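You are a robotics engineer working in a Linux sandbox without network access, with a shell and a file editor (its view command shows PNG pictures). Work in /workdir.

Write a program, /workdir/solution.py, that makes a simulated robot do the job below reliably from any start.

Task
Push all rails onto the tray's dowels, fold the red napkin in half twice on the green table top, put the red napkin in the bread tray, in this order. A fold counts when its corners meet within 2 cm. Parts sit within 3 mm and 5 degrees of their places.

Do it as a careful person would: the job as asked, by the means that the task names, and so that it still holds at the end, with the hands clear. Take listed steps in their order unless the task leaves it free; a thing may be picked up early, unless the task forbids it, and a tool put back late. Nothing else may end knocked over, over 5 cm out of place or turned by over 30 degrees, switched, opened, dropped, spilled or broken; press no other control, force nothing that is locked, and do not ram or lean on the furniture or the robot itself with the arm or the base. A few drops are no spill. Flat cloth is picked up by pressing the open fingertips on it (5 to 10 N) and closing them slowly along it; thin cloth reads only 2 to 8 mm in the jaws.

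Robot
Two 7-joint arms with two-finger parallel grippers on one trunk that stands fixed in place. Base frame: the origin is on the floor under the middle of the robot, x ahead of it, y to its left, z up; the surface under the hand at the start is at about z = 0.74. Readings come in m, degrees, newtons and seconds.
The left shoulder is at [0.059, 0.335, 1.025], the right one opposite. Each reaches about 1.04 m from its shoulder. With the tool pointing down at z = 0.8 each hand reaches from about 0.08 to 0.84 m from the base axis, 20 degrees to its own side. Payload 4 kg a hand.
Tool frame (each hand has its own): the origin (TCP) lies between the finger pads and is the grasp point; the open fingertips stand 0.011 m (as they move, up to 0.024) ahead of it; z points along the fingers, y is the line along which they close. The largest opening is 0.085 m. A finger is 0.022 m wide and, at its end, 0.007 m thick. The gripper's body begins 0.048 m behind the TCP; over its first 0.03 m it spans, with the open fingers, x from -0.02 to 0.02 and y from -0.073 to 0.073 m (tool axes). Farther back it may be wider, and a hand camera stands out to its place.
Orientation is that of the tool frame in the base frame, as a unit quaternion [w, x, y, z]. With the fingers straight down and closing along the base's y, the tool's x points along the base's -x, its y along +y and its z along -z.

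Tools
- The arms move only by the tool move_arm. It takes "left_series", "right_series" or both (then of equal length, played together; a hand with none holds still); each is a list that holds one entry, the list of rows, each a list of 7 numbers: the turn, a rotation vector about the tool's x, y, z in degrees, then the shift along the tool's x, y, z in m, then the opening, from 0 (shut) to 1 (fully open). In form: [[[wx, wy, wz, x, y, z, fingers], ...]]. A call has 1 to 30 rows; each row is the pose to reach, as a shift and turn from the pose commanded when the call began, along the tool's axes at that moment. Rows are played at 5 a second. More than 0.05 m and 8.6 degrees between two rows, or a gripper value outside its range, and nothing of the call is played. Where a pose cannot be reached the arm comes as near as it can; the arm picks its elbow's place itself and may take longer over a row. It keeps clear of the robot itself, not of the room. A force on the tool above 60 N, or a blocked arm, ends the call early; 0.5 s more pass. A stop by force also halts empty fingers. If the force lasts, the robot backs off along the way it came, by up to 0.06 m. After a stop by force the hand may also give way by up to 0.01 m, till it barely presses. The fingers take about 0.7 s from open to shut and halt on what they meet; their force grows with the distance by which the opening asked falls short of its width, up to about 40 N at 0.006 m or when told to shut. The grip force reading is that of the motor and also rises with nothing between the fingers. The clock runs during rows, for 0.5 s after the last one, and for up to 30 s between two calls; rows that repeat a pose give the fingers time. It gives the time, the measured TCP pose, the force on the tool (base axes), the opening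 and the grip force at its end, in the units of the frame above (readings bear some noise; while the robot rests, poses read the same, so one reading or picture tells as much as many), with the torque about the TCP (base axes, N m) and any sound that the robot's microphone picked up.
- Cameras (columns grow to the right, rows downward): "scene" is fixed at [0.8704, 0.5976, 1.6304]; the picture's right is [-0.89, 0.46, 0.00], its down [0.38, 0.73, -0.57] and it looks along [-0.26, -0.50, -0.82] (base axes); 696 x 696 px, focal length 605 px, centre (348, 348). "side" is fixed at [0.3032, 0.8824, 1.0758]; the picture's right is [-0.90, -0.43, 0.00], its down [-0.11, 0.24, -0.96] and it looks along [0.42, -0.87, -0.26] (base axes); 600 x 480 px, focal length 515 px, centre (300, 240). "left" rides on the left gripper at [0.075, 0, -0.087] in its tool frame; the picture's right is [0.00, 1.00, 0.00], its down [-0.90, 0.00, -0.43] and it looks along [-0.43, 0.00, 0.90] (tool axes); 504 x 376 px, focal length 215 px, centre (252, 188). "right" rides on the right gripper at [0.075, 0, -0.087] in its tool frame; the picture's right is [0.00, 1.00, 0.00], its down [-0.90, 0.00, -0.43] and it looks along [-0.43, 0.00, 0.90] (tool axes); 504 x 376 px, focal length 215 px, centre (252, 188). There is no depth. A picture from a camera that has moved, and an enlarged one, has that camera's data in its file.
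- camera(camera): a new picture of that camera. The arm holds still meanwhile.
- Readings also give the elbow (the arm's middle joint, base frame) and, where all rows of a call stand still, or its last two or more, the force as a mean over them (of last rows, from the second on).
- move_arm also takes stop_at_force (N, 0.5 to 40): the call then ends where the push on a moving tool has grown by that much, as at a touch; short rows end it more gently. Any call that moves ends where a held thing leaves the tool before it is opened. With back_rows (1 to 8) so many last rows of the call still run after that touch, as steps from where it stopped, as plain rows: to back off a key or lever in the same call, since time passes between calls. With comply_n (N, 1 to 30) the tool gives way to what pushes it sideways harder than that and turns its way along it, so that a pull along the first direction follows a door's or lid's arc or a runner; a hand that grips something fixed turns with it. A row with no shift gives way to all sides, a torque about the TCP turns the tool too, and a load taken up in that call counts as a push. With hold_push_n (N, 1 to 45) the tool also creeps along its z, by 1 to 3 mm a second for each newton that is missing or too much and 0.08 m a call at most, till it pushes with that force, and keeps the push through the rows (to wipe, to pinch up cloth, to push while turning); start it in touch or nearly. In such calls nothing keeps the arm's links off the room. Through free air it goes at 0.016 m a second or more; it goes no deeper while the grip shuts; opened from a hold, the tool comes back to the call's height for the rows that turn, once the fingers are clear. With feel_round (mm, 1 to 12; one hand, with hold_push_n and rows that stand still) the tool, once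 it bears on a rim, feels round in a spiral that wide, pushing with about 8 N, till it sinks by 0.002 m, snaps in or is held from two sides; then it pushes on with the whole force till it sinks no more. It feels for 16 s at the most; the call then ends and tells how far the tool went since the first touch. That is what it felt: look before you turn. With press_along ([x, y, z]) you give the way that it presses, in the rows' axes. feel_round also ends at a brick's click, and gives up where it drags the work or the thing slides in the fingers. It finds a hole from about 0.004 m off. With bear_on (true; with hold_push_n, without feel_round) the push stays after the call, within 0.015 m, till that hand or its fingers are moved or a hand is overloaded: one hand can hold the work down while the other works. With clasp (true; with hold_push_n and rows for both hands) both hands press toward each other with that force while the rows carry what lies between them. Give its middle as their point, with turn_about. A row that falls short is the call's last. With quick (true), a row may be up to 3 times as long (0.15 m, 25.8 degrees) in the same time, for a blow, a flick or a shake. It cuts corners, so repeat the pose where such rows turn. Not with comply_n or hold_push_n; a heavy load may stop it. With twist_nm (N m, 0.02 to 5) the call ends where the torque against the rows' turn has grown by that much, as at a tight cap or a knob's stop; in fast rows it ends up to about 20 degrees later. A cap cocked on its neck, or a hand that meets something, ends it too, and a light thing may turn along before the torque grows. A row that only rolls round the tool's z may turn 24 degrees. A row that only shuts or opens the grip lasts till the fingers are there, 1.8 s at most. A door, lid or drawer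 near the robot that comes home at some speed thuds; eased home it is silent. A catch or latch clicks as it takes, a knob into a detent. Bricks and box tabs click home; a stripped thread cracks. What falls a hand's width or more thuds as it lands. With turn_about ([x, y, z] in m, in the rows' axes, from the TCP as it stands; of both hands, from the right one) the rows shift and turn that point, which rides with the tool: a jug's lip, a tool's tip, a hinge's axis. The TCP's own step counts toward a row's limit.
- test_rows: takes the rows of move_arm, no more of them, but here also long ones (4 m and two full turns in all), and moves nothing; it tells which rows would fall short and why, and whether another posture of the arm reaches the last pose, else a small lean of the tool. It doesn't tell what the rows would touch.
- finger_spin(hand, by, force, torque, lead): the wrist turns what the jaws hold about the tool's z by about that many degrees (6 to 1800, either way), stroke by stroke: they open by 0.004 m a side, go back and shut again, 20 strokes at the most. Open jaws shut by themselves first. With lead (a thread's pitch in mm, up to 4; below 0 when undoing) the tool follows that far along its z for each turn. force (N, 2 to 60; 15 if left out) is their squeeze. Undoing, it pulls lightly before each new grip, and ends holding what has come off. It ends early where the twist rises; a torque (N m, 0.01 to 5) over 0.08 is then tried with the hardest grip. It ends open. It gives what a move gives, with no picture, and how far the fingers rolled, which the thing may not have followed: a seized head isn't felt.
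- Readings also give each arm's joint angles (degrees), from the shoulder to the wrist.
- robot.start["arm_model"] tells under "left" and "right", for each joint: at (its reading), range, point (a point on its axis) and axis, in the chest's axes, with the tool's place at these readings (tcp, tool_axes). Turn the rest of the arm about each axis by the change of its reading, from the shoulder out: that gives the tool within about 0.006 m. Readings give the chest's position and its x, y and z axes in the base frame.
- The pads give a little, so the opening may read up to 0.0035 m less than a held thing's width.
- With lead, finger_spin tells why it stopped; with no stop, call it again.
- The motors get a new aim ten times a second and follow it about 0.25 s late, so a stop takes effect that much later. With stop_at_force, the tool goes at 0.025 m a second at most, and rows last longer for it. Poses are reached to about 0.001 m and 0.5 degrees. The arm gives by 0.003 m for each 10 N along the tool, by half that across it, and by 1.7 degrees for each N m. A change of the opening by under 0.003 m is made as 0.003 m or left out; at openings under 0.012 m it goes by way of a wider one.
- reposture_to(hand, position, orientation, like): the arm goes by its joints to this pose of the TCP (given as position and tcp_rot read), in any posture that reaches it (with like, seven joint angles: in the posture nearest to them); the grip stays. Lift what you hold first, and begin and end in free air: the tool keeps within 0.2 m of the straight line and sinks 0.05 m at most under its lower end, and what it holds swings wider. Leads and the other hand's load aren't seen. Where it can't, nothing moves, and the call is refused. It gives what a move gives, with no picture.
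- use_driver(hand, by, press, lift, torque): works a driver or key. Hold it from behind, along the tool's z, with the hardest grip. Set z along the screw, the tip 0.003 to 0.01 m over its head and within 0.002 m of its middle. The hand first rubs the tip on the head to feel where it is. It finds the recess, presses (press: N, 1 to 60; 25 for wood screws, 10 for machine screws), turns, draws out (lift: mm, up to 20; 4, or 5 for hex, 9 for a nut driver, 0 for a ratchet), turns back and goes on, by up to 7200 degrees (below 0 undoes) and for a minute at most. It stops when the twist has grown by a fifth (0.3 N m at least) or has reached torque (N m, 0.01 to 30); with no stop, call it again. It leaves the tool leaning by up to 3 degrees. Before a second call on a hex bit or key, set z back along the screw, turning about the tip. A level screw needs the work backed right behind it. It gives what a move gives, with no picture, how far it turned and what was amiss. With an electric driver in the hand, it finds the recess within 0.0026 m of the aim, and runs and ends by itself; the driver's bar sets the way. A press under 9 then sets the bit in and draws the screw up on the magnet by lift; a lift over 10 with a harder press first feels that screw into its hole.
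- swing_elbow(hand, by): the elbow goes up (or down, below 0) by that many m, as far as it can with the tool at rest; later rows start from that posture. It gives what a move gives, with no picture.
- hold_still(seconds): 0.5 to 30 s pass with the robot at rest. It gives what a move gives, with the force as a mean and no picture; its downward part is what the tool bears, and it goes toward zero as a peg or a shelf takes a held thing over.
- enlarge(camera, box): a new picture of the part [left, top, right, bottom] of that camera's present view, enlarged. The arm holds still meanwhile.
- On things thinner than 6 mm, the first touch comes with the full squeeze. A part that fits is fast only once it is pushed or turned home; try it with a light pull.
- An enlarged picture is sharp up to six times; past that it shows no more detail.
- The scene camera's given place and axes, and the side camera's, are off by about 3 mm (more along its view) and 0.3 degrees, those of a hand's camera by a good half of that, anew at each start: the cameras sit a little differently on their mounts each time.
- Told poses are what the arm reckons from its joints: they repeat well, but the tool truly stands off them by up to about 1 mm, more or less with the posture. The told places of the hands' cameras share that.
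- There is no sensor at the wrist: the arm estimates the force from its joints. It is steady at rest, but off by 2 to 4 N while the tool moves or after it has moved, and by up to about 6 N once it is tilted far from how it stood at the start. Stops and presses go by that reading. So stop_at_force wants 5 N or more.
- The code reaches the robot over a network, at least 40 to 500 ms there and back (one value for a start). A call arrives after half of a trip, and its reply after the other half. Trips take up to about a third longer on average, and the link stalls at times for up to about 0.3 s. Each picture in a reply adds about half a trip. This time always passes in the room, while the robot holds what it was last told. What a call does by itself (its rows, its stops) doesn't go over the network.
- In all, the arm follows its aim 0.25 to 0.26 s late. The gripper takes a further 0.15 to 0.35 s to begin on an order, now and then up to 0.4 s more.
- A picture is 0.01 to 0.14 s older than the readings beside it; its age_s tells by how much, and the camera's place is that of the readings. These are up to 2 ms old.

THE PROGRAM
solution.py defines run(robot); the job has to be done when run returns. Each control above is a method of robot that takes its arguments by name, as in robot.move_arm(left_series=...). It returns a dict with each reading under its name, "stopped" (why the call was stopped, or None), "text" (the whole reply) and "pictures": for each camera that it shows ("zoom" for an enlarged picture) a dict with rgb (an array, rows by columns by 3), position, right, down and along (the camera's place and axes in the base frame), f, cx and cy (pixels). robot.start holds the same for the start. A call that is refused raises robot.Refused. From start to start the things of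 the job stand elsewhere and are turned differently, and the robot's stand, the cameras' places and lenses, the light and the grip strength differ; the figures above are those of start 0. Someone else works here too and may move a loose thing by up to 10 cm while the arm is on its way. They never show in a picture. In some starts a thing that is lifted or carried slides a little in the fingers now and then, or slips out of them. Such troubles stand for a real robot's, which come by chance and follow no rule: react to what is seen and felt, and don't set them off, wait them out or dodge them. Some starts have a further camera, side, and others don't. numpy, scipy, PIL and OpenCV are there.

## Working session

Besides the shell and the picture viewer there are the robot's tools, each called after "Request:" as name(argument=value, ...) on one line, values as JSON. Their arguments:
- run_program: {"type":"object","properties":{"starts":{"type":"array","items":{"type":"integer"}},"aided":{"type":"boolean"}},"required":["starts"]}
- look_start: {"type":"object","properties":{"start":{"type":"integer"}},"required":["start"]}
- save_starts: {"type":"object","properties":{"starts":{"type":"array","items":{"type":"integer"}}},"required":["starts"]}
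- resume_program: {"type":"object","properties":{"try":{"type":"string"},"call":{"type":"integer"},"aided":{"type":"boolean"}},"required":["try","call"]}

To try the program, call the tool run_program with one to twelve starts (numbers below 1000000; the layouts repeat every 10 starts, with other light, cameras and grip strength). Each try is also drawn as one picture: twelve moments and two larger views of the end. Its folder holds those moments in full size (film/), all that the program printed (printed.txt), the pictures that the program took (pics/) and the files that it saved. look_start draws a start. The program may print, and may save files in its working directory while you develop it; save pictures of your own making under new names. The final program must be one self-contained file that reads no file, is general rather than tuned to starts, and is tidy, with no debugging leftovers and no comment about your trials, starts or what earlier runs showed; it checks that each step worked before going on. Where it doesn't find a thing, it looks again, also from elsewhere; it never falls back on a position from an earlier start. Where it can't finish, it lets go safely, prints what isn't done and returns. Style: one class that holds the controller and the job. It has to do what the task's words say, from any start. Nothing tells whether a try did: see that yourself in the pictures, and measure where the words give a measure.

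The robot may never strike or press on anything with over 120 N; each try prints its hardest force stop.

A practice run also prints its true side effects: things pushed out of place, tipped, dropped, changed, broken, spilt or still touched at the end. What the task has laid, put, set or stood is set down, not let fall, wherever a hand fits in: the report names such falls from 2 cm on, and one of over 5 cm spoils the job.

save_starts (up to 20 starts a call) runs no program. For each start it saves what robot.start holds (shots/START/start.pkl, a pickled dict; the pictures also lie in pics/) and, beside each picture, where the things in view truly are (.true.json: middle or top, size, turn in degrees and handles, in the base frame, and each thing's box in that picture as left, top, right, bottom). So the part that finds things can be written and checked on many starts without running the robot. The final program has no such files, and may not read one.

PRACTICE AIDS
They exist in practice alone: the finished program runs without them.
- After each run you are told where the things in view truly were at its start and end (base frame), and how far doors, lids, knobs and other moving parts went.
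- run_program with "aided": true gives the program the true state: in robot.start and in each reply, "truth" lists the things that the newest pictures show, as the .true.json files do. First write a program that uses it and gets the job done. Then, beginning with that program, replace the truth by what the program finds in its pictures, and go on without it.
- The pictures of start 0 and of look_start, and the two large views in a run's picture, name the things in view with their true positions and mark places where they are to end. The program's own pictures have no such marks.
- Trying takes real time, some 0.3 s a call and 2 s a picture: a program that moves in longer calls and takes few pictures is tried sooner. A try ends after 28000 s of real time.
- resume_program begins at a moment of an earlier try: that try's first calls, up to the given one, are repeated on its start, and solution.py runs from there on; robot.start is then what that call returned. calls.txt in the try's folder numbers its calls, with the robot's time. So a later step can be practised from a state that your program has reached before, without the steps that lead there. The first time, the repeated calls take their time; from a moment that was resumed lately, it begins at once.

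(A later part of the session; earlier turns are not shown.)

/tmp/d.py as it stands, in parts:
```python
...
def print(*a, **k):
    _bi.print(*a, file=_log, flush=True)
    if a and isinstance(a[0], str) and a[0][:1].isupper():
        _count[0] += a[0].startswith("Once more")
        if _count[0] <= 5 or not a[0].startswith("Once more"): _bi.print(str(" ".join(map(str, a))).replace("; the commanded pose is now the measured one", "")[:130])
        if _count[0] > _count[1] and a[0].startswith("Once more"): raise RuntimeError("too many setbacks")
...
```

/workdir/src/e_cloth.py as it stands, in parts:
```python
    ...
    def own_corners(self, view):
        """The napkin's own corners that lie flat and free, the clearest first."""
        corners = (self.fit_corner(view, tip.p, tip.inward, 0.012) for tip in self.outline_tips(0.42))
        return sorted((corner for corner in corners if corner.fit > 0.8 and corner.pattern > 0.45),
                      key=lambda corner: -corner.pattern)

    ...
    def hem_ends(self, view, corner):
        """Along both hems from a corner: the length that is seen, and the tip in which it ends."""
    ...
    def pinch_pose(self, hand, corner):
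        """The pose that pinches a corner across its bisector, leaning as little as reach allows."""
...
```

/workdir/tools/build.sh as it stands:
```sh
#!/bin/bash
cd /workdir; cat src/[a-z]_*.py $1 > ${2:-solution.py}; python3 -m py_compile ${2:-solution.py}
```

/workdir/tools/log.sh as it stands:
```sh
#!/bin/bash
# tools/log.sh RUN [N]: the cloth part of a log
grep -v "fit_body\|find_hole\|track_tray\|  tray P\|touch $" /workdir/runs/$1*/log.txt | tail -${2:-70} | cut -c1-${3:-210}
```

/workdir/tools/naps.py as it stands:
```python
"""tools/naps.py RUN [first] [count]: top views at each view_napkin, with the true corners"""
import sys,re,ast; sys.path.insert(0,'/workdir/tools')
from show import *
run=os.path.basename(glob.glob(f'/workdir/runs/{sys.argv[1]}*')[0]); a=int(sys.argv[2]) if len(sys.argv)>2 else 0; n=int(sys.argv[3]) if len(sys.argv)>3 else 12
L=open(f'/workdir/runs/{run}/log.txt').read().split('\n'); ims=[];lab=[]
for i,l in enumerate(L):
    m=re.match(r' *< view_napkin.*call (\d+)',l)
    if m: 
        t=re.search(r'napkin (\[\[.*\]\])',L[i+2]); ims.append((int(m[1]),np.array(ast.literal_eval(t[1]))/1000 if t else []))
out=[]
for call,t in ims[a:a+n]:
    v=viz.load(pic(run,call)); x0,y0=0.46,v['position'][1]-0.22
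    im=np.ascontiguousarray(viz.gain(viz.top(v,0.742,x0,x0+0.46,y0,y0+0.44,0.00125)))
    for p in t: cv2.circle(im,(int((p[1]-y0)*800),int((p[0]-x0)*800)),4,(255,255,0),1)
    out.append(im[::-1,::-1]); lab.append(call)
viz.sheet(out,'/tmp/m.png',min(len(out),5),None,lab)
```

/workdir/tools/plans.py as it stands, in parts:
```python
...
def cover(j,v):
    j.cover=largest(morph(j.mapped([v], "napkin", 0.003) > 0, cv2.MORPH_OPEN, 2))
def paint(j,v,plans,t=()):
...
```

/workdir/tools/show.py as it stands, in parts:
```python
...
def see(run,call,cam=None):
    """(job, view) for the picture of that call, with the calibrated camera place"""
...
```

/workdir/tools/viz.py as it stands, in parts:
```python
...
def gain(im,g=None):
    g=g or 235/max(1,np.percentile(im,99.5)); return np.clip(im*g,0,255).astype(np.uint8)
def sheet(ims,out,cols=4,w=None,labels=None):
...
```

```bash
cd /workdir && cat src/d_rails.py
```

```text
    # ------------------------------------------------------------------ the tray

    def lookout(self, hand, y=None):
        """The ways to a place, by default at its own side, from where a hand looks down."""
        y = 0.36 * SIDE[hand] if y is None else y
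        return [self.rise(hand, 0.13), Way(np.array([0.62, y, self.table_z + 0.25]), tool(0, 25), 1.0)]

    def survey(self, aside=0.0):
        """Pictures of the table from both hands and from the scene camera."""
        self.travel({"left": self.lookout("left", 0.36 + aside),
                     "right": self.lookout("right", -0.12 + aside)}, settle=1)
        for hand in set(HANDS) - self.calibrated:
            self.calibrate(hand)
        views = [self.look(camera) for camera in (*HANDS, "scene")]
        self.map_table(views)
        return views

    @staticmethod
    def tray_boxes(slots):
        """The tray's base and the rails in these slots."""
        boxes = [Box(TRAY_SIZE, "tray", "green")]
        for kind, x, y in (SLOTS[slot] for slot in slots):
            size = RAIL_SIZE[kind][[1, 0, 2]] if kind == "short" else RAIL_SIZE[kind]
            boxes.append(Box(size, "rail", "backdrop", np.array([x, y, (TRAY_SIZE[2] + size[2]) / 2])))
        return boxes

    def find_tray(self, views):
        """Find the tray anywhere in these views."""
        wood = self.mapped(views, "tray", TRAY_TOP) > 0
        wood = largest(morph(wood & self.table, cv2.MORPH_OPEN, 6))
        evidence = np.where(self.mapped(views, "green", TRAY_TOP) > 0, -1.0, wood)
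        for _, pose in self.find_rectangles(evidence, {"tray": TRAY_SIZE[:2]}, 0.45, 1):
            if self.tray is not None and pose.R[:, 0] @ self.tray.R[:, 0] < 0:
                pose = Pose(pose.p, turn(UP, 180) @ pose.R)
            pose = Pose(pose.p + (TRAY_TOP - TRAY_SIZE[2] / 2) * UP, pose.R)
            pose, support = self.fit_body(views, pose, self.tray_boxes(SLOTS),
                                          [0.05, 0.05, 0, 0, 0, 10], 0.02)
            if min(support[:2].max(), support[2:].max()) > 0.15 or self.seated:
                self.tray = pose
                return
        raise Setback("the tray is not in view")

    def track_tray(self, views, radius=0.012):
        """Refine the tray's pose from close views; True if two of its edges confirm it."""
        boxes = self.tray_boxes(self.seated if self.carried else SLOTS)
        pose, support = self.fit_body(views, self.tray, boxes, [0.01, 0.01, 0, 0, 0, 3], radius)
        confirmed = min(support[:2].max(), support[2:].max()) > 0.1 and support.sum() > 0.45
        if confirmed:
            self.tray = pose
        return confirmed

    def view_tray(self):
        """A picture from above the tray, which is looked for again if it is not there."""
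        for attempt in range(3):
            above = np.r_[self.tray.p[:2] - [0.125, 0], self.table_z + 0.26]
            self.travel({"right": [self.rise("right", 0.12),
                                   Way(above, tool(0, 25), None if self.carried else 1.0)]}, settle=1)
            view = self.look("right")
            if self.track_tray([view], 0.02):
                return view
            self.find_tray([view, self.look("scene")][:2 if attempt else 1])
        raise Setback("the tray cannot be made out")

    def measure_tray(self):
        """Find the tray; its known size checks the table's height, its dowels its far end."""
        for aside in (0.0, -0.2, 0.2, 0.0):
            try:
                self.find_tray(self.survey(aside))
                view = self.view_tray()
                break
            except Setback as setback:
                print("Looking again:", setback)
        else:
            raise Setback("the tray was not found")
        self.map_table([view])
        self.travel({"right": [Way(np.r_[self.tray.p[:2] - [0.04, 0], self.table_z + 0.19])]}, settle=1)
        view = self.look("right")
        pose, support = self.fit_body([view], self.tray, self.tray_boxes(()),
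                                      [0.02, 0.02, 0.02, 0, 0, 3], 0.015)
        if support[:2].min() > 0.3 and abs(pose.p[2] - self.tray.p[2]) > 0.004:
            self.tray, self.table_z = pose, pose.p[2] - TRAY_TOP + TRAY_SIZE[2] / 2
        self.track_tray([view], 0.005)
        grey = cv2.GaussianBlur(view["light"], (0, 0), 0.7)
        relief = np.sqrt(np.abs(cv2.blur((grey - cv2.medianBlur(grey, 5)) ** 2, (9, 9))))
        _, x, _ = SLOTS["divider"]
        dowels = np.array([[[end * x, side * RAIL_HOLE["short"], 0.02] for side in (-1, 1)]
                           for end in (1, -1)])
        ahead, behind = sample(relief, project(view, self.tray.p + dowels @ self.tray.R.T)).sum(1)
        if behind > 2 * ahead:
            self.tray = Pose(self.tray.p, turn(UP, 180) @ self.tray.R)

    def slot_pose(self, slot, tray=None):
        """Where a slot's rail sits; its x is the heading from which the hand brings it."""
        tray = self.tray if tray is None else tray
        kind, x, y = SLOTS[slot]
        pose = compose(tray, Pose(np.array([x, y, TRAY_SIZE[2] / 2 + 0.015]),
                                  turn(UP, 90 if kind == "short" else 0)))
        if pose.R[:, 0] @ level(-90 if kind == "short" else 0) < 0:
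            pose = Pose(pose.p, turn(UP, 180) @ pose.R)
        return pose

    def slot_in_reach(self, slot, tray=None):
        grasp = self.rail_grasp(SLOTS[slot][0], self.slot_pose(slot, tray))
        return self.spare_reach("right", grasp.p + 0.04 * UP, grasp.R)

    def handle(self):
        """The dowel (tray frame) by which the tray is slid: a near one, away from the napkin."""
        end = -np.sign(self.tray.R[0, 0])
        return np.array([end * SLOTS["far"][1], end * RAIL_HOLE["short"], 0.0])

    def slide_tray(self, by):
        """Lift the tray's near end by a dowel, clear of the table's edge, and slide it."""
        hand, R = "right", tool(heading_of(self.tray.R[:, 0] * np.sign(self.tray.R[0, 0])))
        height = self.table_z + TRAY_TOP + TIP + 0.003

        def dowel():
            return np.r_[(self.tray.p + self.tray.R @ self.handle())[:2], height]

        self.travel({hand: [self.rise(hand, 0.11), Way(dowel() + 0.05 * UP, R, 0.36)]})
        self.track_tray([self.look(hand)], 0.006)
        if self.move(hand, dowel(), step=0.015, stop_at_force=10):
            self.shift(hand, 0.05 * UP)
            raise Setback("the fingers met something beside the dowel")
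        self.move(hand, opening=0.0)
        held = 0.004 < self.gap(hand) < 0.011
        if held:
            there = self.aim[hand].p
            self.play({hand: [Way(there + 0.006 * UP), Way(there + by + 0.006 * UP),
                              Way(there + by)]}, step=0.016, rows=2)
            self.tray = Pose(self.tray.p + by, self.tray.R)
        self.move(hand, opening=0.36)
        self.shift(hand, 0.06 * UP)
        if not held:
            raise Setback("the dowel was missed")

    def draw_tray_near(self, slot):
        """Slide the tray toward the robot until a slot is in reach."""
        for _ in range(4):
            if self.slot_in_reach(slot) > 0:
                return
            if self.tray_home is None:
                self.tray_home = self.tray
            way = unit(self.tray.R @ (self.handle() * [1.85, 1, 0]))
            for distance in np.arange(0.01, 0.3, 0.004):
                tray = Pose(self.tray.p + distance * way, self.tray.R)
                if self.slot_in_reach(slot, tray) > 0.013 or self.inside_table(tray.p) < 0.07:
                    break
            self.slide_tray(distance * way)
            self.view_tray()
        raise Setback("the tray's far dowels stay out of reach")

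    def put_tray_back(self):
        for _ in range(4):
            if self.tray_home is None or np.linalg.norm(self.tray.p - self.tray_home.p) < 0.02:
                self.tray_home = None
                return
            self.slide_tray((self.tray_home.p - self.tray.p
                             + (self.tray_home.R - self.tray.R) @ self.handle()) * [1, 1, 0])
            self.view_tray()
        raise Setback("the tray does not go back to its place")

    # ------------------------------------------------------------------ the rails

    def on_tray(self, point):
        return (np.abs(self.tray.R.T @ (point - self.tray.p))[:2] < TRAY_SIZE[:2] / 2 + 0.02).all()

    def find_rails(self, views, near=None):
        """The loose rails; with `near`, in a view from above that place, also those that lie flat."""
        base = TRAY_TOP if near is not None and self.on_tray(near) else 0.0
        for view in views:
            view["loose"] = view["rail"] & ~view["gripper"]
            for slot in self.seated:
                view["loose"] &= ~silhouette(view, self.slot_pose(slot), RAIL_SIZE[SLOTS[slot][0]] + 0.005)
        green, rail, tray, napkin = (self.mapped(views, name, base + 0.027) > 0
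                                     for name in ("green", "loose", "tray", "napkin"))
        rail &= morph(self.table | footprint(self.tray, *TRAY_SIZE[:2]), cv2.MORPH_DILATE, 4)
        sizes = {(kind, True): size[:2] for kind, size in RAIL_SIZE.items()}
        if near is not None:
            rail &= np.linalg.norm(self.grid[..., :2] - near[:2], axis=-1) < 0.25
            sizes.update({(kind, False): size[::2] for kind, size in RAIL_SIZE.items()})
        evidence = np.select([green, rail, tray | napkin], [-1.0, 1.0, -0.5], 0.0)
        return [Rail(kind, Pose(pose.p + (base + (0.015 if standing else 0.008)) * UP, pose.R), standing)
                for (kind, standing), pose
                in self.find_rectangles(evidence, sizes, 0.55 if base else 0.8, 12)
                if self.inside_table(pose.p) > 0.02 or self.on_tray(pose.p)]

    @staticmethod
    def rail_grasp(kind, pose, ahead=None):
        """The hand's pose on a rail: leaning along it, with the hole ahead in the camera's view."""
        if ahead is None:
            ahead = 0.012 if kind == "long" else 0.0
        return Pose(pose.p + pose.R @ [ahead, 0, 0.016], pose.R @ tool(0, RAIL_LEAN))

    def facing(self, hand, rail):
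        """The hand's spare reach at a rail, and the rail's pose, turned end for end if that helps."""
        options = []
        for half_turns in (0, 1):
            pose = Pose(rail.pose.p, turn(UP, 180 * half_turns) @ rail.pose.R)
            grasp = self.rail_grasp(rail.kind, pose)
            if abs(heading_of(pose.R[:, 0])) < 110:
                options.append((self.spare_reach(hand, grasp.p + 0.07 * UP, grasp.R), pose))
        return max(options, key=lambda option: option[0])

    def grip_rail(self, hand, grasp, pose, step):
        """Go down to a grasp, or till the fingertips touch, and grip the rail that is at `pose`."""
        touched = self.move(hand, grasp.p, step=step, settle=1, stop_at_force=8)
        self.move(hand, self.pose(hand).p + 0.002 * UP if touched else None, opening=0.0)
        if not 0.012 < self.gap(hand) < 0.036:
            raise Setback("the jaws did not close on the rail")
        there = self.pose(hand)
        along = unit(np.cross(UP, there.R[:, 1]))
        middle = there.p + along * (along @ (pose.p - there.p))
        pose = Pose(np.r_[middle[:2], pose.p[2]], turn(UP, heading_of(along)))
        self.carried = hand, compose(inverse(there), pose), pose
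        return self.carried[1]

    def pick_rail(self, hand, rail):
        """Grip a rail. Gives its pose in the tool's frame, or None if it does not stand there."""
        pose, other = self.facing(hand, rail)[1], HANDS[hand == "left"]
        grasp = self.rail_grasp(rail.kind, pose)
        self.travel({hand: [self.rise(hand, 0.11), Way(grasp.p + 0.075 * UP, grasp.R, 0.5)],
                     other: self.lookout(other)}, settle=1)
        for _ in range(3):
            view = self.look(hand)
            found, support = self.fit_body([view], pose, [Box(RAIL_SIZE[rail.kind], "rail", "coloured")],
                                           [0.02, 0.01, 0, 0, 0, 4], 0.012)
            hole = self.find_hole(view, found, RAIL_HOLE[rail.kind], 0.008)
            if support[:2].max() < 0.3 or support[:2].min() < 0.1 or hole is None:
                return None
            moved, pose = np.linalg.norm(found.p - pose.p), found
            grasp = self.rail_grasp(rail.kind, pose)
            if moved < 0.006:
                break
            self.travel({hand: [Way(grasp.p + 0.075 * UP, grasp.R)]}, settle=1)
        self.move(hand, grasp.p + 0.032 * UP, grasp.R, 0.34, step=0.02)
        held = self.grip_rail(hand, grasp, pose, 0.005)
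        if self.gap(hand) > 0.019:
            raise Setback("the jaws closed on more than the rail")
        return held

    def rescue_rail(self, hand, rail, place):
        """Take up a rail that lies flat or on top of something, and stand it at a free place."""
        other, pose = HANDS[hand == "left"], self.facing(hand, rail)[1]
        self.travel({hand: [self.rise(hand, 0.13)], other: self.lookout(other)})
        for _ in range(3):
            R = pose.R @ tool(0, RAIL_LEAN)
            self.travel({hand: [Way(pose.p + 0.17 * UP - 0.04 * pose.R[:, 0], R, 1.0)]}, settle=1)
            view = self.look(hand)
            rails = self.find_rails([view], pose.p)
            if not rails:
                raise Setback("the rail is not where it was seen")
            found = min(rails, key=lambda found: np.linalg.norm(found.pose.p - pose.p))
            moved, pose = np.linalg.norm(found.pose.p - pose.p), self.facing(hand, found)[1]
            if np.linalg.norm(pose.p - rail.pose.p) > 0.06:
                raise Setback("the rail has been moved")
            if moved < 0.012:
                break
        along, across = np.meshgrid(np.linspace(-0.015, 0.015, 7),
                                    np.r_[-0.03:-0.018:0.002, 0.02:0.032:0.002])
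        beside = np.stack([along, across, np.zeros_like(along)], -1)
        seats = [(self.slot_pose(slot), RAIL_HOLE[SLOTS[slot][0]]) for slot in SLOTS]
        dowels = np.array([seat.p + side * hole * seat.R[:, 0]
                           for seat, hole in seats for side in (-1, 1)])
        dowels, hole = (dowels - pose.p) @ pose.R[:, :2], RAIL_HOLE[found.kind]
        caught = np.hypot(np.abs(dowels[:, 0]) - hole, dowels[:, 1]) < 0.009

        def merit(ahead):
            """Room for the fingers, reach, and nearness to a dowel that the rail has caught."""
            grasp = self.rail_grasp(found.kind, pose, ahead)
            room = sample(view["coloured"], project(view, pose.p + (beside + [ahead, 0, 0]) @ pose.R.T))
            in_the_way = (np.abs(dowels[~caught] - [ahead, 0]) < [0.022, 0.04]).all(1).any()
            spare = self.spare_reach(hand, grasp.p + 0.06 * UP, grasp.R)
            return (room.mean() - 0.5 * in_the_way + 50 * min(spare, 0)
                    - np.abs(ahead - np.r_[dowels[caught, 0], 0.05][0]) * (3 if caught.any() else 1))

        ahead = max((side * step for side in (1, -1) for step in np.arange(0.035, hole + 0.005, 0.01)),
                    key=merit)
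        grasp = self.rail_grasp(found.kind, Pose(np.r_[pose.p[:2], self.table_z + 0.004], pose.R), ahead)
        self.travel({hand: [Way(grasp.p + 0.1 * UP, grasp.R, 0.55)]})
        self.grip_rail(hand, grasp, pose, 0.005)
        flat, there = self.gap(hand) > 0.023, self.pose(hand)
        pose = self.carried[2]
        pose.p[2] = max(there.p[2] - 0.027, self.table_z) + (0.008 if flat else 0.015)
        held = compose(inverse(there), pose)
        self.carried = hand, held, pose
        if caught.any():
            self.draw_off_dowel(hand)
        if flat:
            hand, held = other, self.hand_over(hand, held, found.kind, ahead, place)
        self.lay_rail(hand, held, place, 0.03)

    def draw_off_dowel(self, hand):
        """Lift the held rail off a dowel; it is let down again if the tray comes along."""
        def edges():
            return self.fit_body([self.look(hand)], self.tray, self.tray_boxes(self.seated),
                                 [0.002, 0.002, 0, 0, 0, 0.5], 0.003)[1].sum()

        before, (p, R) = edges(), self.aim[hand]
        self.play({hand: [Way(p + height * UP, turn(UP, swing) @ R) for height, swing
                          in ((0.006, 2), (0.014, -2), (0.022, 2), (0.035, 0))]}, rows=4)
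        if edges() < 0.4 * before:
            self.move(hand, p, step=0.005, stop_at_force=10)
            self.carried = None
            raise Setback("the rail sticks on a dowel")

    def hand_over(self, giver, held, kind, ahead, place):
        """Pass a rail that was gripped lying flat to the other hand, which holds it upright."""
        taker = HANDS[giver == "left"]
        middle = np.array([0.66, np.clip(place.p[1], -0.05, 0.12), self.table_z + 0.13])
        given, taken = (Pose(middle, turn([1, 0, 0], -45 * SIDE[hand])) for hand in (giver, taker))
        offer = compose(given, inverse(held))
        grasp = self.rail_grasp(kind, taken, ahead - np.sign(ahead) * 0.125)
        self.travel({giver: [self.rise(giver, 0.13), Way(*offer)],
                     taker: [self.rise(taker, 0.13), Way(grasp.p + 0.08 * taken.R[:, 2], grasp.R, 0.6)]},
                    step=0.035)
        self.travel({taker: [Way(grasp.p)]}, step=0.02)
        self.move(taker, opening=0.0)
        if not 0.012 < self.gap(taker) < 0.02:
            self.move(taker, opening=0.6)
            self.shift(taker, 0.08 * taken.R[:, 2])
            self.travel({taker: self.lookout(taker)})
            raise Setback("the other hand did not get hold of the rail")
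        self.move(giver, opening=0.65)
        self.carried = taker, compose(inverse(self.pose(taker)), taken), place
        self.shift(giver, 0.07 * given.R[:, 2], step=0.025)
        self.travel({giver: self.lookout(giver)[1:]})
        return self.carried[1]

    def free_place(self, kind, views):
        """A free place for a rail that both hands reach."""
        things = sum(self.mapped(views, name, 0.0) for name in ("rail", "tray", "napkin")) > 0
        things = morph(things & (self.mapped(views, "green", 0.0) == 0), cv2.MORPH_OPEN, 1)
        room = cv2.distanceTransform((self.table & ~things).astype(np.uint8), cv2.DIST_L2, 5) * CELL
        middles = self.grid[::5, ::5][room[::5, ::5] > 0.02] + (self.table_z + 0.015) * UP
        middles = middles[middles[:, 1] > -0.15]
        best, half = (-0.012, None), RAIL_SIZE[kind][0] / 2
        for heading in np.arange(-40.0, 41.0, 5.0) if len(middles) else ():
            R = turn(UP, heading)
            grasp = self.rail_grasp(kind, Pose(middles, R))
            line = middles[:, None] + np.linspace(-half, half, 25)[:, None] * R[:, 0]
            spare = np.min([self.spare_reach(hand, grasp.p + 0.07 * UP, grasp.R) for hand in HANDS], 0)
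            score = np.minimum(np.minimum(spare / 2, sample(room, cells(line)).min(1) - 0.025), 0.02)
            score -= 0.01 * np.abs(middles[:, 1] - 0.05) + 1e-5 * abs(heading)
            if score.max() > best[0]:
                best = score.max(), Pose(middles[np.argmax(score)], R)
        if best[1] is None:
            raise Setback("there is no free place for a rail")
        return best[1]

    def lay_rail(self, hand, held, pose, doubt=0.012):
        """Carry the held rail to a pose on the table, set it down by touch and let go."""
        goal = compose(pose, inverse(held))
        self.travel({hand: [self.rise(hand, 0.075 + doubt), Way(goal.p + (0.042 + doubt) * UP, goal.R),
                            Way(goal.p + doubt * UP)]}, step=0.035)
        self.move(hand, goal.p - doubt * UP, step=0.004, stop_at_force=8)
        self.move(hand, opening=(self.gap(hand) + 0.011) / JAW)
        self.carried = None
        self.shift(hand, 0.05 * UP, step=0.025)

    def fetch_rail(self, kind, attempt):
        """Get a rail of this kind into the right hand, by way of the left one if need be."""
        views = self.survey((0.0, 0.0, 0.12, -0.12, -0.26)[attempt % 5])
        rails = [rail for rail in self.find_rails(views) if not self.on_tray(rail.pose.p)]
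        wanted = sorted((rail for rail in rails if rail.kind == kind),
                        key=lambda rail: -self.facing("right", rail)[0])
        if not wanted:
            raise Setback("no %s rail is in view" % kind)
        rail = wanted[attempt // 2 % len(wanted)]
        others = [other for other in rails if other is not rail
                  and np.linalg.norm(other.pose.p - rail.pose.p) < 0.1]
        if attempt % 4 == 3 and others:
            rail = min(others, key=lambda other: np.linalg.norm(other.pose.p - rail.pose.p))
        hand = "right" if self.facing("right", rail)[0] > 0 else max(
            HANDS, key=lambda hand: self.facing(hand, rail)[0])
        place = None if hand == "right" else self.free_place(rail.kind, views)
        held = self.pick_rail(hand, rail)
        if held is not None and hand == "right" and rail.kind == kind:
            return held
        place = place or self.free_place(rail.kind, views)
        if held is None:
            self.rescue_rail(hand, rail, place)
        else:
            self.lay_rail(hand, held, place)
        held = self.pick_rail("right", Rail(kind, place, True)) if rail.kind == kind else None
        if held is None:
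            raise Setback("no %s rail stands at the free place" % kind)
        return held

    def rail_in_hand(self, kind, held, gripped=None):
        """Measure the held rail's pose in the tool's frame, by its outline and its hole.

        `gripped` is the hole's place in the picture when the rail still stood on the table.
        """
        view = self.look("right", [126, 0, 378, 188])
        there, mark = self.pose("right"), np.array([RAIL_HOLE[kind], 0, 0.015])
        boxes, pose = [Box(RAIL_SIZE[kind], "rail", "coloured")], compose(there, held)
        pose, _ = self.fit_body([view], pose, boxes, [0.02, 0.003, 0, 0, 0, 1], 0.005)
        hole = self.find_hole(view, pose, mark[0], 0.025)
        if hole is None:
            raise Setback("the rail has slid far in the fingers")
        if gripped is not None and np.linalg.norm(hole - gripped) < 2.5:
            return held, hole, view
        slid = gripped is not None
        pose, support = self.fit_body([view], compose(there, held) if slid else pose, boxes,
                                      [0.02, 0.003, 0.01 * slid, 0, 5 * slid, 1], 0.005,
                                      [(view, mark, hole)])
        if support[:2].max() < 0.12:
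            raise Setback("the held rail cannot be made out")
        return compose(inverse(there), pose), hole, view

    def push_rail(self, goal):
        """From just over the dowels, push the held rail down to the hand's goal. True if home.

        A rail that bears on both dowels is felt round; one that has caught one of them is swung.
        """
        hand, down = "right", [*map(float, -goal.R[2])]

        def above():
            return self.pose(hand).p[2] - goal.p[2]

        self.shift(hand, -0.011 * UP, step=0.004, settle=1)
        if above() < DOWEL - 0.004:
            self.shift(hand, -(above() + 0.012) * UP, step=0.005, stop_at_force=7)
        for width in (1.0, 1.5, 2.0):
            there = self.pose(hand).p
            if above() > DOWEL - 0.004:
                self.move(hand, there, rows=3, hold_push_n=10, feel_round=3 * width, press_along=down)
            elif above() > 0.005:
                self.play({hand: [Way(there, turn(UP, 1.5 * width * side) @ goal.R)
                                  for side in (1, 0, -1, 0)]}, rows=6, hold_push_n=7, press_along=down)
        return above() < 0.005

    def seat_rail(self, slot, held):
        """Bring the held rail over its dowels, line it up by eye and push it home."""
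        hand, kind = "right", SLOTS[slot][0]
        held, hole, _ = self.rail_in_hand(kind, held)
        for attempt in range(4):
            seat = self.slot_pose(slot)
            inward = unit((self.tray.p - seat.p) * [1, 1, 0]) * (-1 if slot == "divider" else 1)
            goal = compose(seat, inverse(held))
            beside = goal.p + 0.03 * inward + 0.042 * UP
            if self.spare_reach(hand, beside, goal.R) < -0.015:
                raise Setback("the dowels are out of reach")
            ways = [Way(beside, goal.R)]
            if np.linalg.norm(beside - self.aim[hand].p) > 0.06:
                ways = [self.rise(hand, 0.115), Way(np.r_[beside[:2], self.table_z + 0.115], goal.R),
                        *ways]
            self.travel({hand: ways}, step=0.04, settle=1)
            held, hole, close = self.rail_in_hand(kind, held, hole)
            if not self.track_tray([self.look(hand), close]):
                self.view_tray()
                continue
            goal = compose(self.slot_pose(slot), inverse(held))
            self.move(hand, goal.p + 0.04 * UP, goal.R, step=0.02)
            self.trim(hand, Pose(goal.p + (DOWEL + (0.0045 if kind == "short" else 0.009)) * UP, goal.R))
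            if kind == "long":
                self.shift(hand, -0.0045 * UP)
            home = self.push_rail(goal)
            if home or self.pose(hand).p[2] < goal.p[2] + DOWEL - 0.006:
                self.move(hand, self.pose(hand).p, opening=0.34)
                self.carried = None
                self.shift(hand, 0.075 * UP, step=0.025, settle=1)
                self.aim[hand] = self.pose(hand)
                return
            self.shift(hand, 0.02 * UP, step=0.01)
        raise Setback("the rail does not go onto its dowels")

    def holes_at(self, view, slot):
        """Marks of the holes that a view from above, or its enlargement, shows in a slot's rail."""
        seat, hole, marks = self.slot_pose(slot), RAIL_HOLE[SLOTS[slot][0]], []
        top = seat.p + 0.015 * UP + np.linspace(-1, 1, 40)[:, None] * hole * seat.R[:, 0]
        if sample(view["coloured"], project(view, top[None, 4:-4])).mean() > 0.3:
            return marks
        for place, point in ((-hole, top[0]), (hole, top[-1])):
            close, uv = view, self.find_hole(view, seat, place, 0.005)
            if uv is None and not (marks and slot in self.seated):
                middle = np.clip(project(view, point), [63, 47], np.subtract(view["light"].shape[::-1], [63, 47]))
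                close = self.look(view["camera"], [*map(int, np.r_[middle - [63, 47], middle + [63, 47]])])
                uv = self.find_hole(close, seat, place, 0.005)
            if uv is not None:
                marks.append((close, self.tray.R.T @ (point - self.tray.p), uv))
        return marks

    def check_slots(self, view):
        """Note the slots in which a view from above shows a rail with both holes on the dowels."""
        holes = {slot: self.holes_at(view, slot) for slot in SLOTS}
        self.tray, _ = self.fit_body([view], self.tray, self.tray_boxes(self.seated),
                                     [0.003, 0.003, 0, 0, 0, 1], 0.004,
                                     [mark for slot in self.seated for mark in holes[slot]])
        distance = view["position"][2] - self.tray.p[2]
        self.seated = [slot for slot, marks in holes.items() if (slot in self.seated) + sum(
            np.linalg.norm(uv - project(close, self.tray.p + self.tray.R @ point))
            < 0.003 * close["f"] / distance for close, point, uv in marks) >= 2]

    def build_tray(self):
        """Push the five rails on; for those out of reach the tray is drawn nearer meanwhile."""
        self.measure_tray()
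        shorts = sorted((slot for slot in SLOTS if SLOTS[slot][0] == "short"),
                        key=lambda slot: -self.slot_pose(slot).p[0])
        failures = 0
        for _ in range(45):
            try:
                self.let_go()
                view = self.view_tray()
                self.check_slots(view)
                empty = [slot for slot in (*shorts, "right", "left") if slot not in self.seated]
                if not empty:
                    return self.put_tray_back()
                strays = [rail for rail in self.find_rails([view], self.tray.p)
                          if self.on_tray(rail.pose.p)]
                if strays:
                    rail = strays[failures % len(strays)]
                    self.rescue_rail("right", rail, self.free_place(rail.kind, self.survey()))
                    continue
                if empty[0] not in shorts[:2]:
                    self.put_tray_back()
                self.draw_tray_near(empty[0])
                self.seat_rail(empty[0], self.fetch_rail(SLOTS[empty[0]][0], failures))
                failures = 0
            except Setback as setback:
                print("Once more:", setback)
                failures += SLIPPED not in str(setback)
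        raise Setback("not all rails are on their dowels")

    def let_go(self):
        """Put a rail that is still held back where it was taken, and open the hands."""
        if self.carried is not None and self.gap(self.carried[0]) > 0.008:
            self.aim = {hand: self.pose(hand) for hand in HANDS}
            self.lay_rail(*self.carried, 0.02)
        self.carried = None
        for hand in HANDS:
            if self.opening[hand] < 0.1:
                self.move(hand, opening=0.4)
```

```bash
cd /workdir && tools/log.sh 041_start24 60 220; tools/build.sh "" /tmp/sol.py; python3 tools/naps.py 041_start24
```

```text
  > pinch (right, ([ 0.762 -0.144  0.74 ], 67.79192, 0.0000, 0.0000))  [call 266 t=511]
     gaps [0.0848, 0.0028] {}
  > pinch (left, ([0.625 0.001 0.742], -4.1589, 0.9140, 0.9011241))  [call 271 t=529]
      [273]  ['left hand out of reach, approached as far as the arm can: row 1 (row 1: joint 7 at its end (1 is at the shoulder); short by 0.007 m and 3.0 degrees)']
      [274]  ['left hand out of reach, approached as far as the arm can: row 1 (row 1: joint 7 at its end (1 is at the shoulder); short by 0.006 m and 3.0 degrees)']
      [275]  ['left hand out of reach, approached as far as the arm can: row 1 (row 1: joint 7 at its end (1 is at the shoulder); short by 0.007 m and 3.0 degrees)']
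  ! pinch: the left hand does not get to its place [call 275]
! spread: the left hand does not get to its place [call 275]
Once more: the left hand does not get to its place
      [277]  ['left hand out of reach, approached as far as the arm can: row 2 (row 2: joint 7 at its end (1 is at the shoulder); short by 0.013 m and 1.0 degrees)']
< view_napkin = view [call 280 cpu 0.1]
   sides [0.2836 0.3149] fill 0.67 folds None
   napkin [[739,-87,741],[837,-150,755],[623,-18,741],[871,181,741]] open 0.55 pairs [117 134 251 298 317 333]
< lies_open = False [call 280 cpu 0.0]
< own_corners = (([ 0.626 -0.015  0.742], -5.7788, 0.8974, 0.875094)) [call 280 cpu 0.1]
> spread ({left: ([ 0.626 -0.015  0.742], -5.7788, 0.8974, 0.875094), right: ([ 0.81  -0.168  0.74 ], 70.95242, 0.0000, 0.0000)})  [call 280 t=549]
  > pinch (right, ([ 0.81  -0.168  0.74 ], 70.95242, 0.0000, 0.0000))  [call 281 t=552]
     gaps [0.084, 0.008] {}
  > pinch (left, ([ 0.626 -0.015  0.742], -5.7788, 0.8974, 0.875094))  [call 286 t=566]
     gaps [0.0088, 0.0048] {}
  > lay_out ()  [call 295 t=590]
< view_napkin = view [call 301 cpu 0.1]
   sides [0.2663 0.2718] fill 0.91 folds None
   napkin [[650,-110,742],[852,-100,755],[819,75,759],[600,79,743]] open 0.61 pairs [178 195 202 219 251 309]
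< lies_open = False [call 301 cpu 0.0]
< own_corners = (([0.6   0.078 0.742], -32.0578, 0.8213, 0.9000177), ([ 0.652 -0.173  0.742], 57.7814, 0.9236, 0.4578827)) [call 301 cpu 0.1]
> spread ({left: ([0.6   0.078 0.742], -32.0578, 0.8213, 0.9000177), right: ([ 0.652 -0.173  0.742], 57.7814, 0.9236, 0.4578827)})  [call 301 t=605]
  > pinch (right, ([ 0.652 -0.173  0.742], 57.7814, 0.9236, 0.4578827))  [call 302 t=609]
     gaps [0.0852, 0.0036] {}
  > pinch (left, ([0.6   0.078 0.742], -32.0578, 0.8213, 0.9000177))  [call 307 t=626]
  ! pinch: the napkin is no longer where it was seen [call 309]
! spread: the napkin is no longer where it was seen [call 309]
Once more: the napkin is no longer where it was seen
< view_napkin = view [call 313 cpu 0.1]
   sides [0.2628 0.2663] fill 0.91 folds None
   napkin [[647,-113,742],[845,-108,757],[810,83,743],[598,73,741]] open 0.59 pairs [192 194 198 212 254 306]
< lies_open = False [call 313 cpu 0.0]
< own_corners = () [call 313 cpu 0.1]
Crash e RuntimeError("dev limit on " + name)
                        ^^^^^^^^^^^^^^^^^^^^^^^^^^^^^^^^^^^^^^^^^^
RuntimeError: dev limit on spread

Traceback (most recent call last):
  File "solution.py", line 1662, in run
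    _main(job)
    ~~~~~^^^^^
  File "solution.py", line 1668, in _main
    job.run()
    ~~~~~~~^^
  File "solution.py", line 1536, in run
    steps[0][1]()
    ~~~~~~~~~~~^^
  File "solution.py", line 1507, in fold_and_place_napkin
    self.spread(plans[failures // 2 % len(plans)])
    ~~~~~~~~~~~^^^^^^^^^^^^^^^^^^^^^^^^^^^^^^^^^^^
  File "solution.py", line 1595, in g
    if _left[name] < 0: raise RuntimeError("dev limit on " + name)
                        ^^^^^^^^^^^^^^^^^^^^^^^^^^^^^^^^^^^^^^^^^^
RuntimeError: dev limit on spread
END call 314 t 639.5
```

View /tmp/m.png

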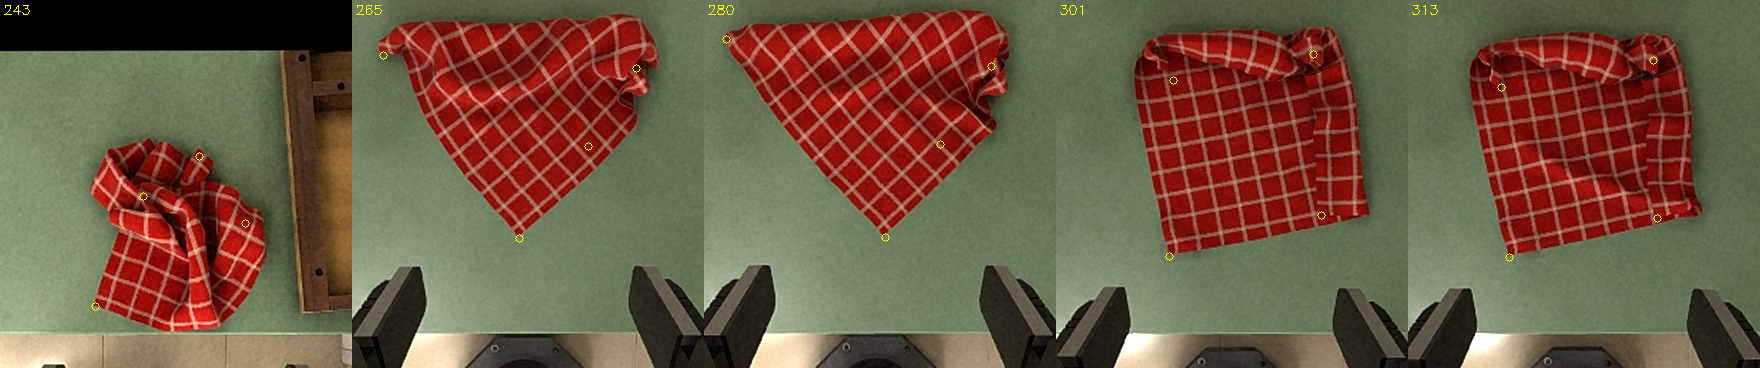

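```bash
cd /workdir && tools/log.sh 041_start24 90 260 | head -34
```

```text
< fetch_rail = P([-0.0155 -0.      0.0062]|[   0.   -30.  -179.8]) [call 218 cpu 1.5]
> seat_rail (left, P([-0.0155 -0.      0.0062]|[   0.   -30.  -179.8]))  [call 218 t=408]
  < rail_in_hand = (P([-0.0159  0.0001  0.006 ]|[   0.   -30.  -179.8]), [250.1105  89.7274], view) [call 219 cpu 0.1]
  < rail_in_hand = (P([-0.0159  0.0001  0.006 ]|[   0.   -30.  -179.8]), [249.711   90.2016], view) [call 221 cpu 0.0]
  > push_rail (P([ 0.7041 -0.3749  0.7801]|[  4.4 -30.  179.8]))  [call 227 t=420]
  < push_rail = True [call 229 cpu 0.0]
     off goal mm [-0.1 -0.3 -0.2] [-0.2, 0.9, -1.5]
< check_slots = None [call 233 cpu 0.1]
   seated ['far', 'divider', 'near', 'right', 'left']
   true: [('s', [0.857, -0.49, 0.767], -86.0, 0), ('s', [0.546, -0.515, 0.767], -86.0, 0), ('s', [0.787, -0.495, 0.767], 95.0, 0), ('l', [0.711, -0.627, 0.767], 5.0, 0), ('l', [0.692, -0.376, 0.767], 4.0, 0)]
> put_tray_back ()  [call 233 t=429]
< measure_bench = None [call 237 cpu 0.0]
   bench P([0.5001 0.     0.74  ]|[-0.1  0.   0. ])
< view_napkin = view [call 243 cpu 0.3]
   sides [0.2106 0.2392] fill 0.75 folds None
   napkin [[674,-182,741],[724,-252,760],[641,-310,741],[537,-122,742]] open 0.36 pairs [ 88 103 132 149 214 228]
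< lies_open = False [call 243 cpu 0.0]
< own_corners = (([ 0.539 -0.122  0.742], -64.3884, 0.8854, 0.8861661)) [call 243 cpu 0.1]
> spread ({left: ([ 0.539 -0.122  0.742], -64.3884, 0.8854, 0.8861661), right: ([ 0.734 -0.224  0.74 ], 146.53693, 0.0000, 0.0000)})  [call 243 t=442]
  > pinch (right, ([ 0.734 -0.224  0.74 ], 146.53693, 0.0000, 0.0000))  [call 244 t=444]
     gaps [0.0852, 0.0084] {}
  > pinch (left, ([ 0.539 -0.122  0.742], -64.3884, 0.8854, 0.8861661))  [call 249 t=457]
     gaps [0.002, 0.0072] {}
  > lay_out ()  [call 258 t=486]
< view_napkin = view [call 265 cpu 0.1]
   sides [0.289  0.2948] fill 0.67 folds None
   napkin [[737,-85,741],[835,-145,746],[622,1,741],[851,171,743]] open 0.51 pairs [115 143 258 280 285 316]
< lies_open = False [call 265 cpu 0.0]
< own_corners = (([0.625 0.001 0.742], -4.1589, 0.9140, 0.9011241)) [call 265 cpu 0.1]
> spread ({left: ([0.625 0.001 0.742], -4.1589, 0.9140, 0.9011241), right: ([ 0.762 -0.144  0.74 ], 67.79192, 0.0000, 0.0000)})  [call 265 t=507]
  > pinch (right, ([ 0.762 -0.144  0.74 ], 67.79192, 0.0000, 0.0000))  [call 266 t=511]
     gaps [0.0848, 0.0028] {}
  > pinch (left, ([0.625 0.001 0.742], -4.1589, 0.9140, 0.9011241))  [call 271 t=529]
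      [273]  ['left hand out of reach, approached as far as the arm can: row 1 (row 1: joint 7 at its end (1 is at the shoulder); short by 0.007 m and 3.0 degrees)']
```

```bash
cd /workdir && cat > /tmp/t.py <<'E'
import sys; sys.path.insert(0,'/workdir/tools')
from plans import *
j,v=see('041_start24',243); cover(j,v)
c=j.own_corners(v)
for m,a,b in j.hem_ends(v,c[0]): print(m,b, j.pinch_pose('right',b) is not None)
pl=[{0:a,1:b} for m,a,b in sorted((h for c in j.own_corners(v) for h in j.hem_ends(v,c)),key=lambda h:-h[0])]
im=paint(j,v,pl)
im=cv2.resize(np.ascontiguousarray(im),None,fx=2,fy=2)
viz.sheet([im,cv2.resize(viz.gain(v['rgb']),None,fx=2,fy=2)],'/tmp/m.png',2,760,['a','b'])
E
python3 /tmp/t.py; cat tools/crum.py; cat tools/viz.py
```

```text
0.05219281035820689 Corner(p=array([ 0.566, -0.322,  0.74 ]), inward=np.float32(66.5262), fit=0.0, pattern=0.0) True
0.03444018188960836 Corner(p=array([ 0.738, -0.216,  0.74 ]), inward=np.float32(160.05273), fit=0.0, pattern=0.0) True
import sys; sys.path.insert(0,'/workdir/tools')
from viz import *
import os,re
def truth(s):
    for f in glob.glob(f'/workdir/shots/{s}/pics/*scene.true.json')+glob.glob(f'/workdir/shots/{s}/*scene.true.json'):
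        t=json.load(open(f)); t=t if isinstance(t,list) else t.get('things',t)
        return np.array([x for x in t if 'napkin' in x['name'] and 'own_corners' in x][0]['own_corners'])
def surveys():
    out={}
    for d in sorted(glob.glob('/workdir/runs/0[12]*')):
        s=int(d.split('start')[-1])
        for f in sorted(glob.glob(d+'/pics/*_right.png'))[:6]:
            j=json.load(open(f[:-4]+'.json'))
            if j['position'][2]>1.0 and abs(j['position'][1]+0.12)<0.03 and '000_' not in f: out.setdefault(s,f); break
    return out
if __name__=='__main__':
    S=surveys(); print(sorted(S)); ims=[];lab=[]
    for s in range(10):
        f=S.get(s) or S.get(s+10); t=truth(s); m=t.mean(0); x0,y0=m[0]-0.17,m[1]-0.17
        im=np.ascontiguousarray(gain(top(load(f),0.742,x0,x0+0.34,y0,y0+0.34,0.001)))
        for i,p in enumerate(t): cv2.circle(im,(int((p[1]-y0)*1000),int((p[0]-x0)*1000)),5,[(255,255,0),(0,255,255),(0,0,255),(255,0,255)][i],1)
        ims.append(im[::-1,::-1]); lab.append(str(s)); print(s,(t*1000).astype(int).tolist())
    sheet(ims,'/tmp/m.png',5,None,lab)
import numpy as np, json, cv2, glob, pickle
from PIL import Image
def load(png):
    d=json.load(open(png[:-4]+'.json'))
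    for k in ('position','right','down','along'): d[k]=np.array(d[k])
    d['rgb']=np.array(Image.open(png).convert('RGB')); return d
def proj(c,P):
    P=np.asarray(P,float)-c['position']; z=P@c['along']
    return np.stack([c['cx']+c['f']*(P@c['right'])/z,c['cy']+c['f']*(P@c['down'])/z],-1)
def back(c,uv,z):
    uv=np.asarray(uv,float); d=c['along']+((uv[...,0:1]-c['cx'])*c['right']+(uv[...,1:2]-c['cy'])*c['down'])/c['f']
    return c['position']+d*((z-c['position'][2])/d[...,2:3])
def top(c,z,x0,x1,y0,y1,res):
    X,Y=np.meshgrid(np.arange(x0,x1,res),np.arange(y0,y1,res),indexing='ij')
    uv=proj(c,np.stack([X,Y,np.full_like(X,z)],-1)).astype(np.float32)-0.5
    return cv2.remap(c['rgb'],uv[...,0],uv[...,1],cv2.INTER_CUBIC)
def gain(im,g=None):
    g=g or 235/max(1,np.percentile(im,99.5)); return np.clip(im*g,0,255).astype(np.uint8)
def sheet(ims,out,cols=4,w=None,labels=None):
    ims=[np.array(Image.open(i).convert('RGB')) if isinstance(i,str) else i for i in ims]
    ims=[np.dstack([i]*3) if i.ndim==2 else i for i in ims]
    if w: ims=[cv2.resize(i,(w,int(i.shape[0]*w/i.shape[1])),interpolation=cv2.INTER_AREA) for i in ims]
    H=max(i.shape[0] for i in ims); W=max(i.shape[1] for i in ims); rows=-(-len(ims)//cols)
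    S=np.zeros((H*rows,W*min(cols,len(ims)),3),np.uint8)
    for j,i in enumerate(ims):
        i=np.ascontiguousarray(i).copy()
        if labels: cv2.putText(i,str(labels[j]),(3,14),0,0.45,(255,255,0),1)
        S[j//cols*H:j//cols*H+i.shape[0],j%cols*W:j%cols*W+i.shape[1]]=i
    Image.fromarray(S).save(out)
```

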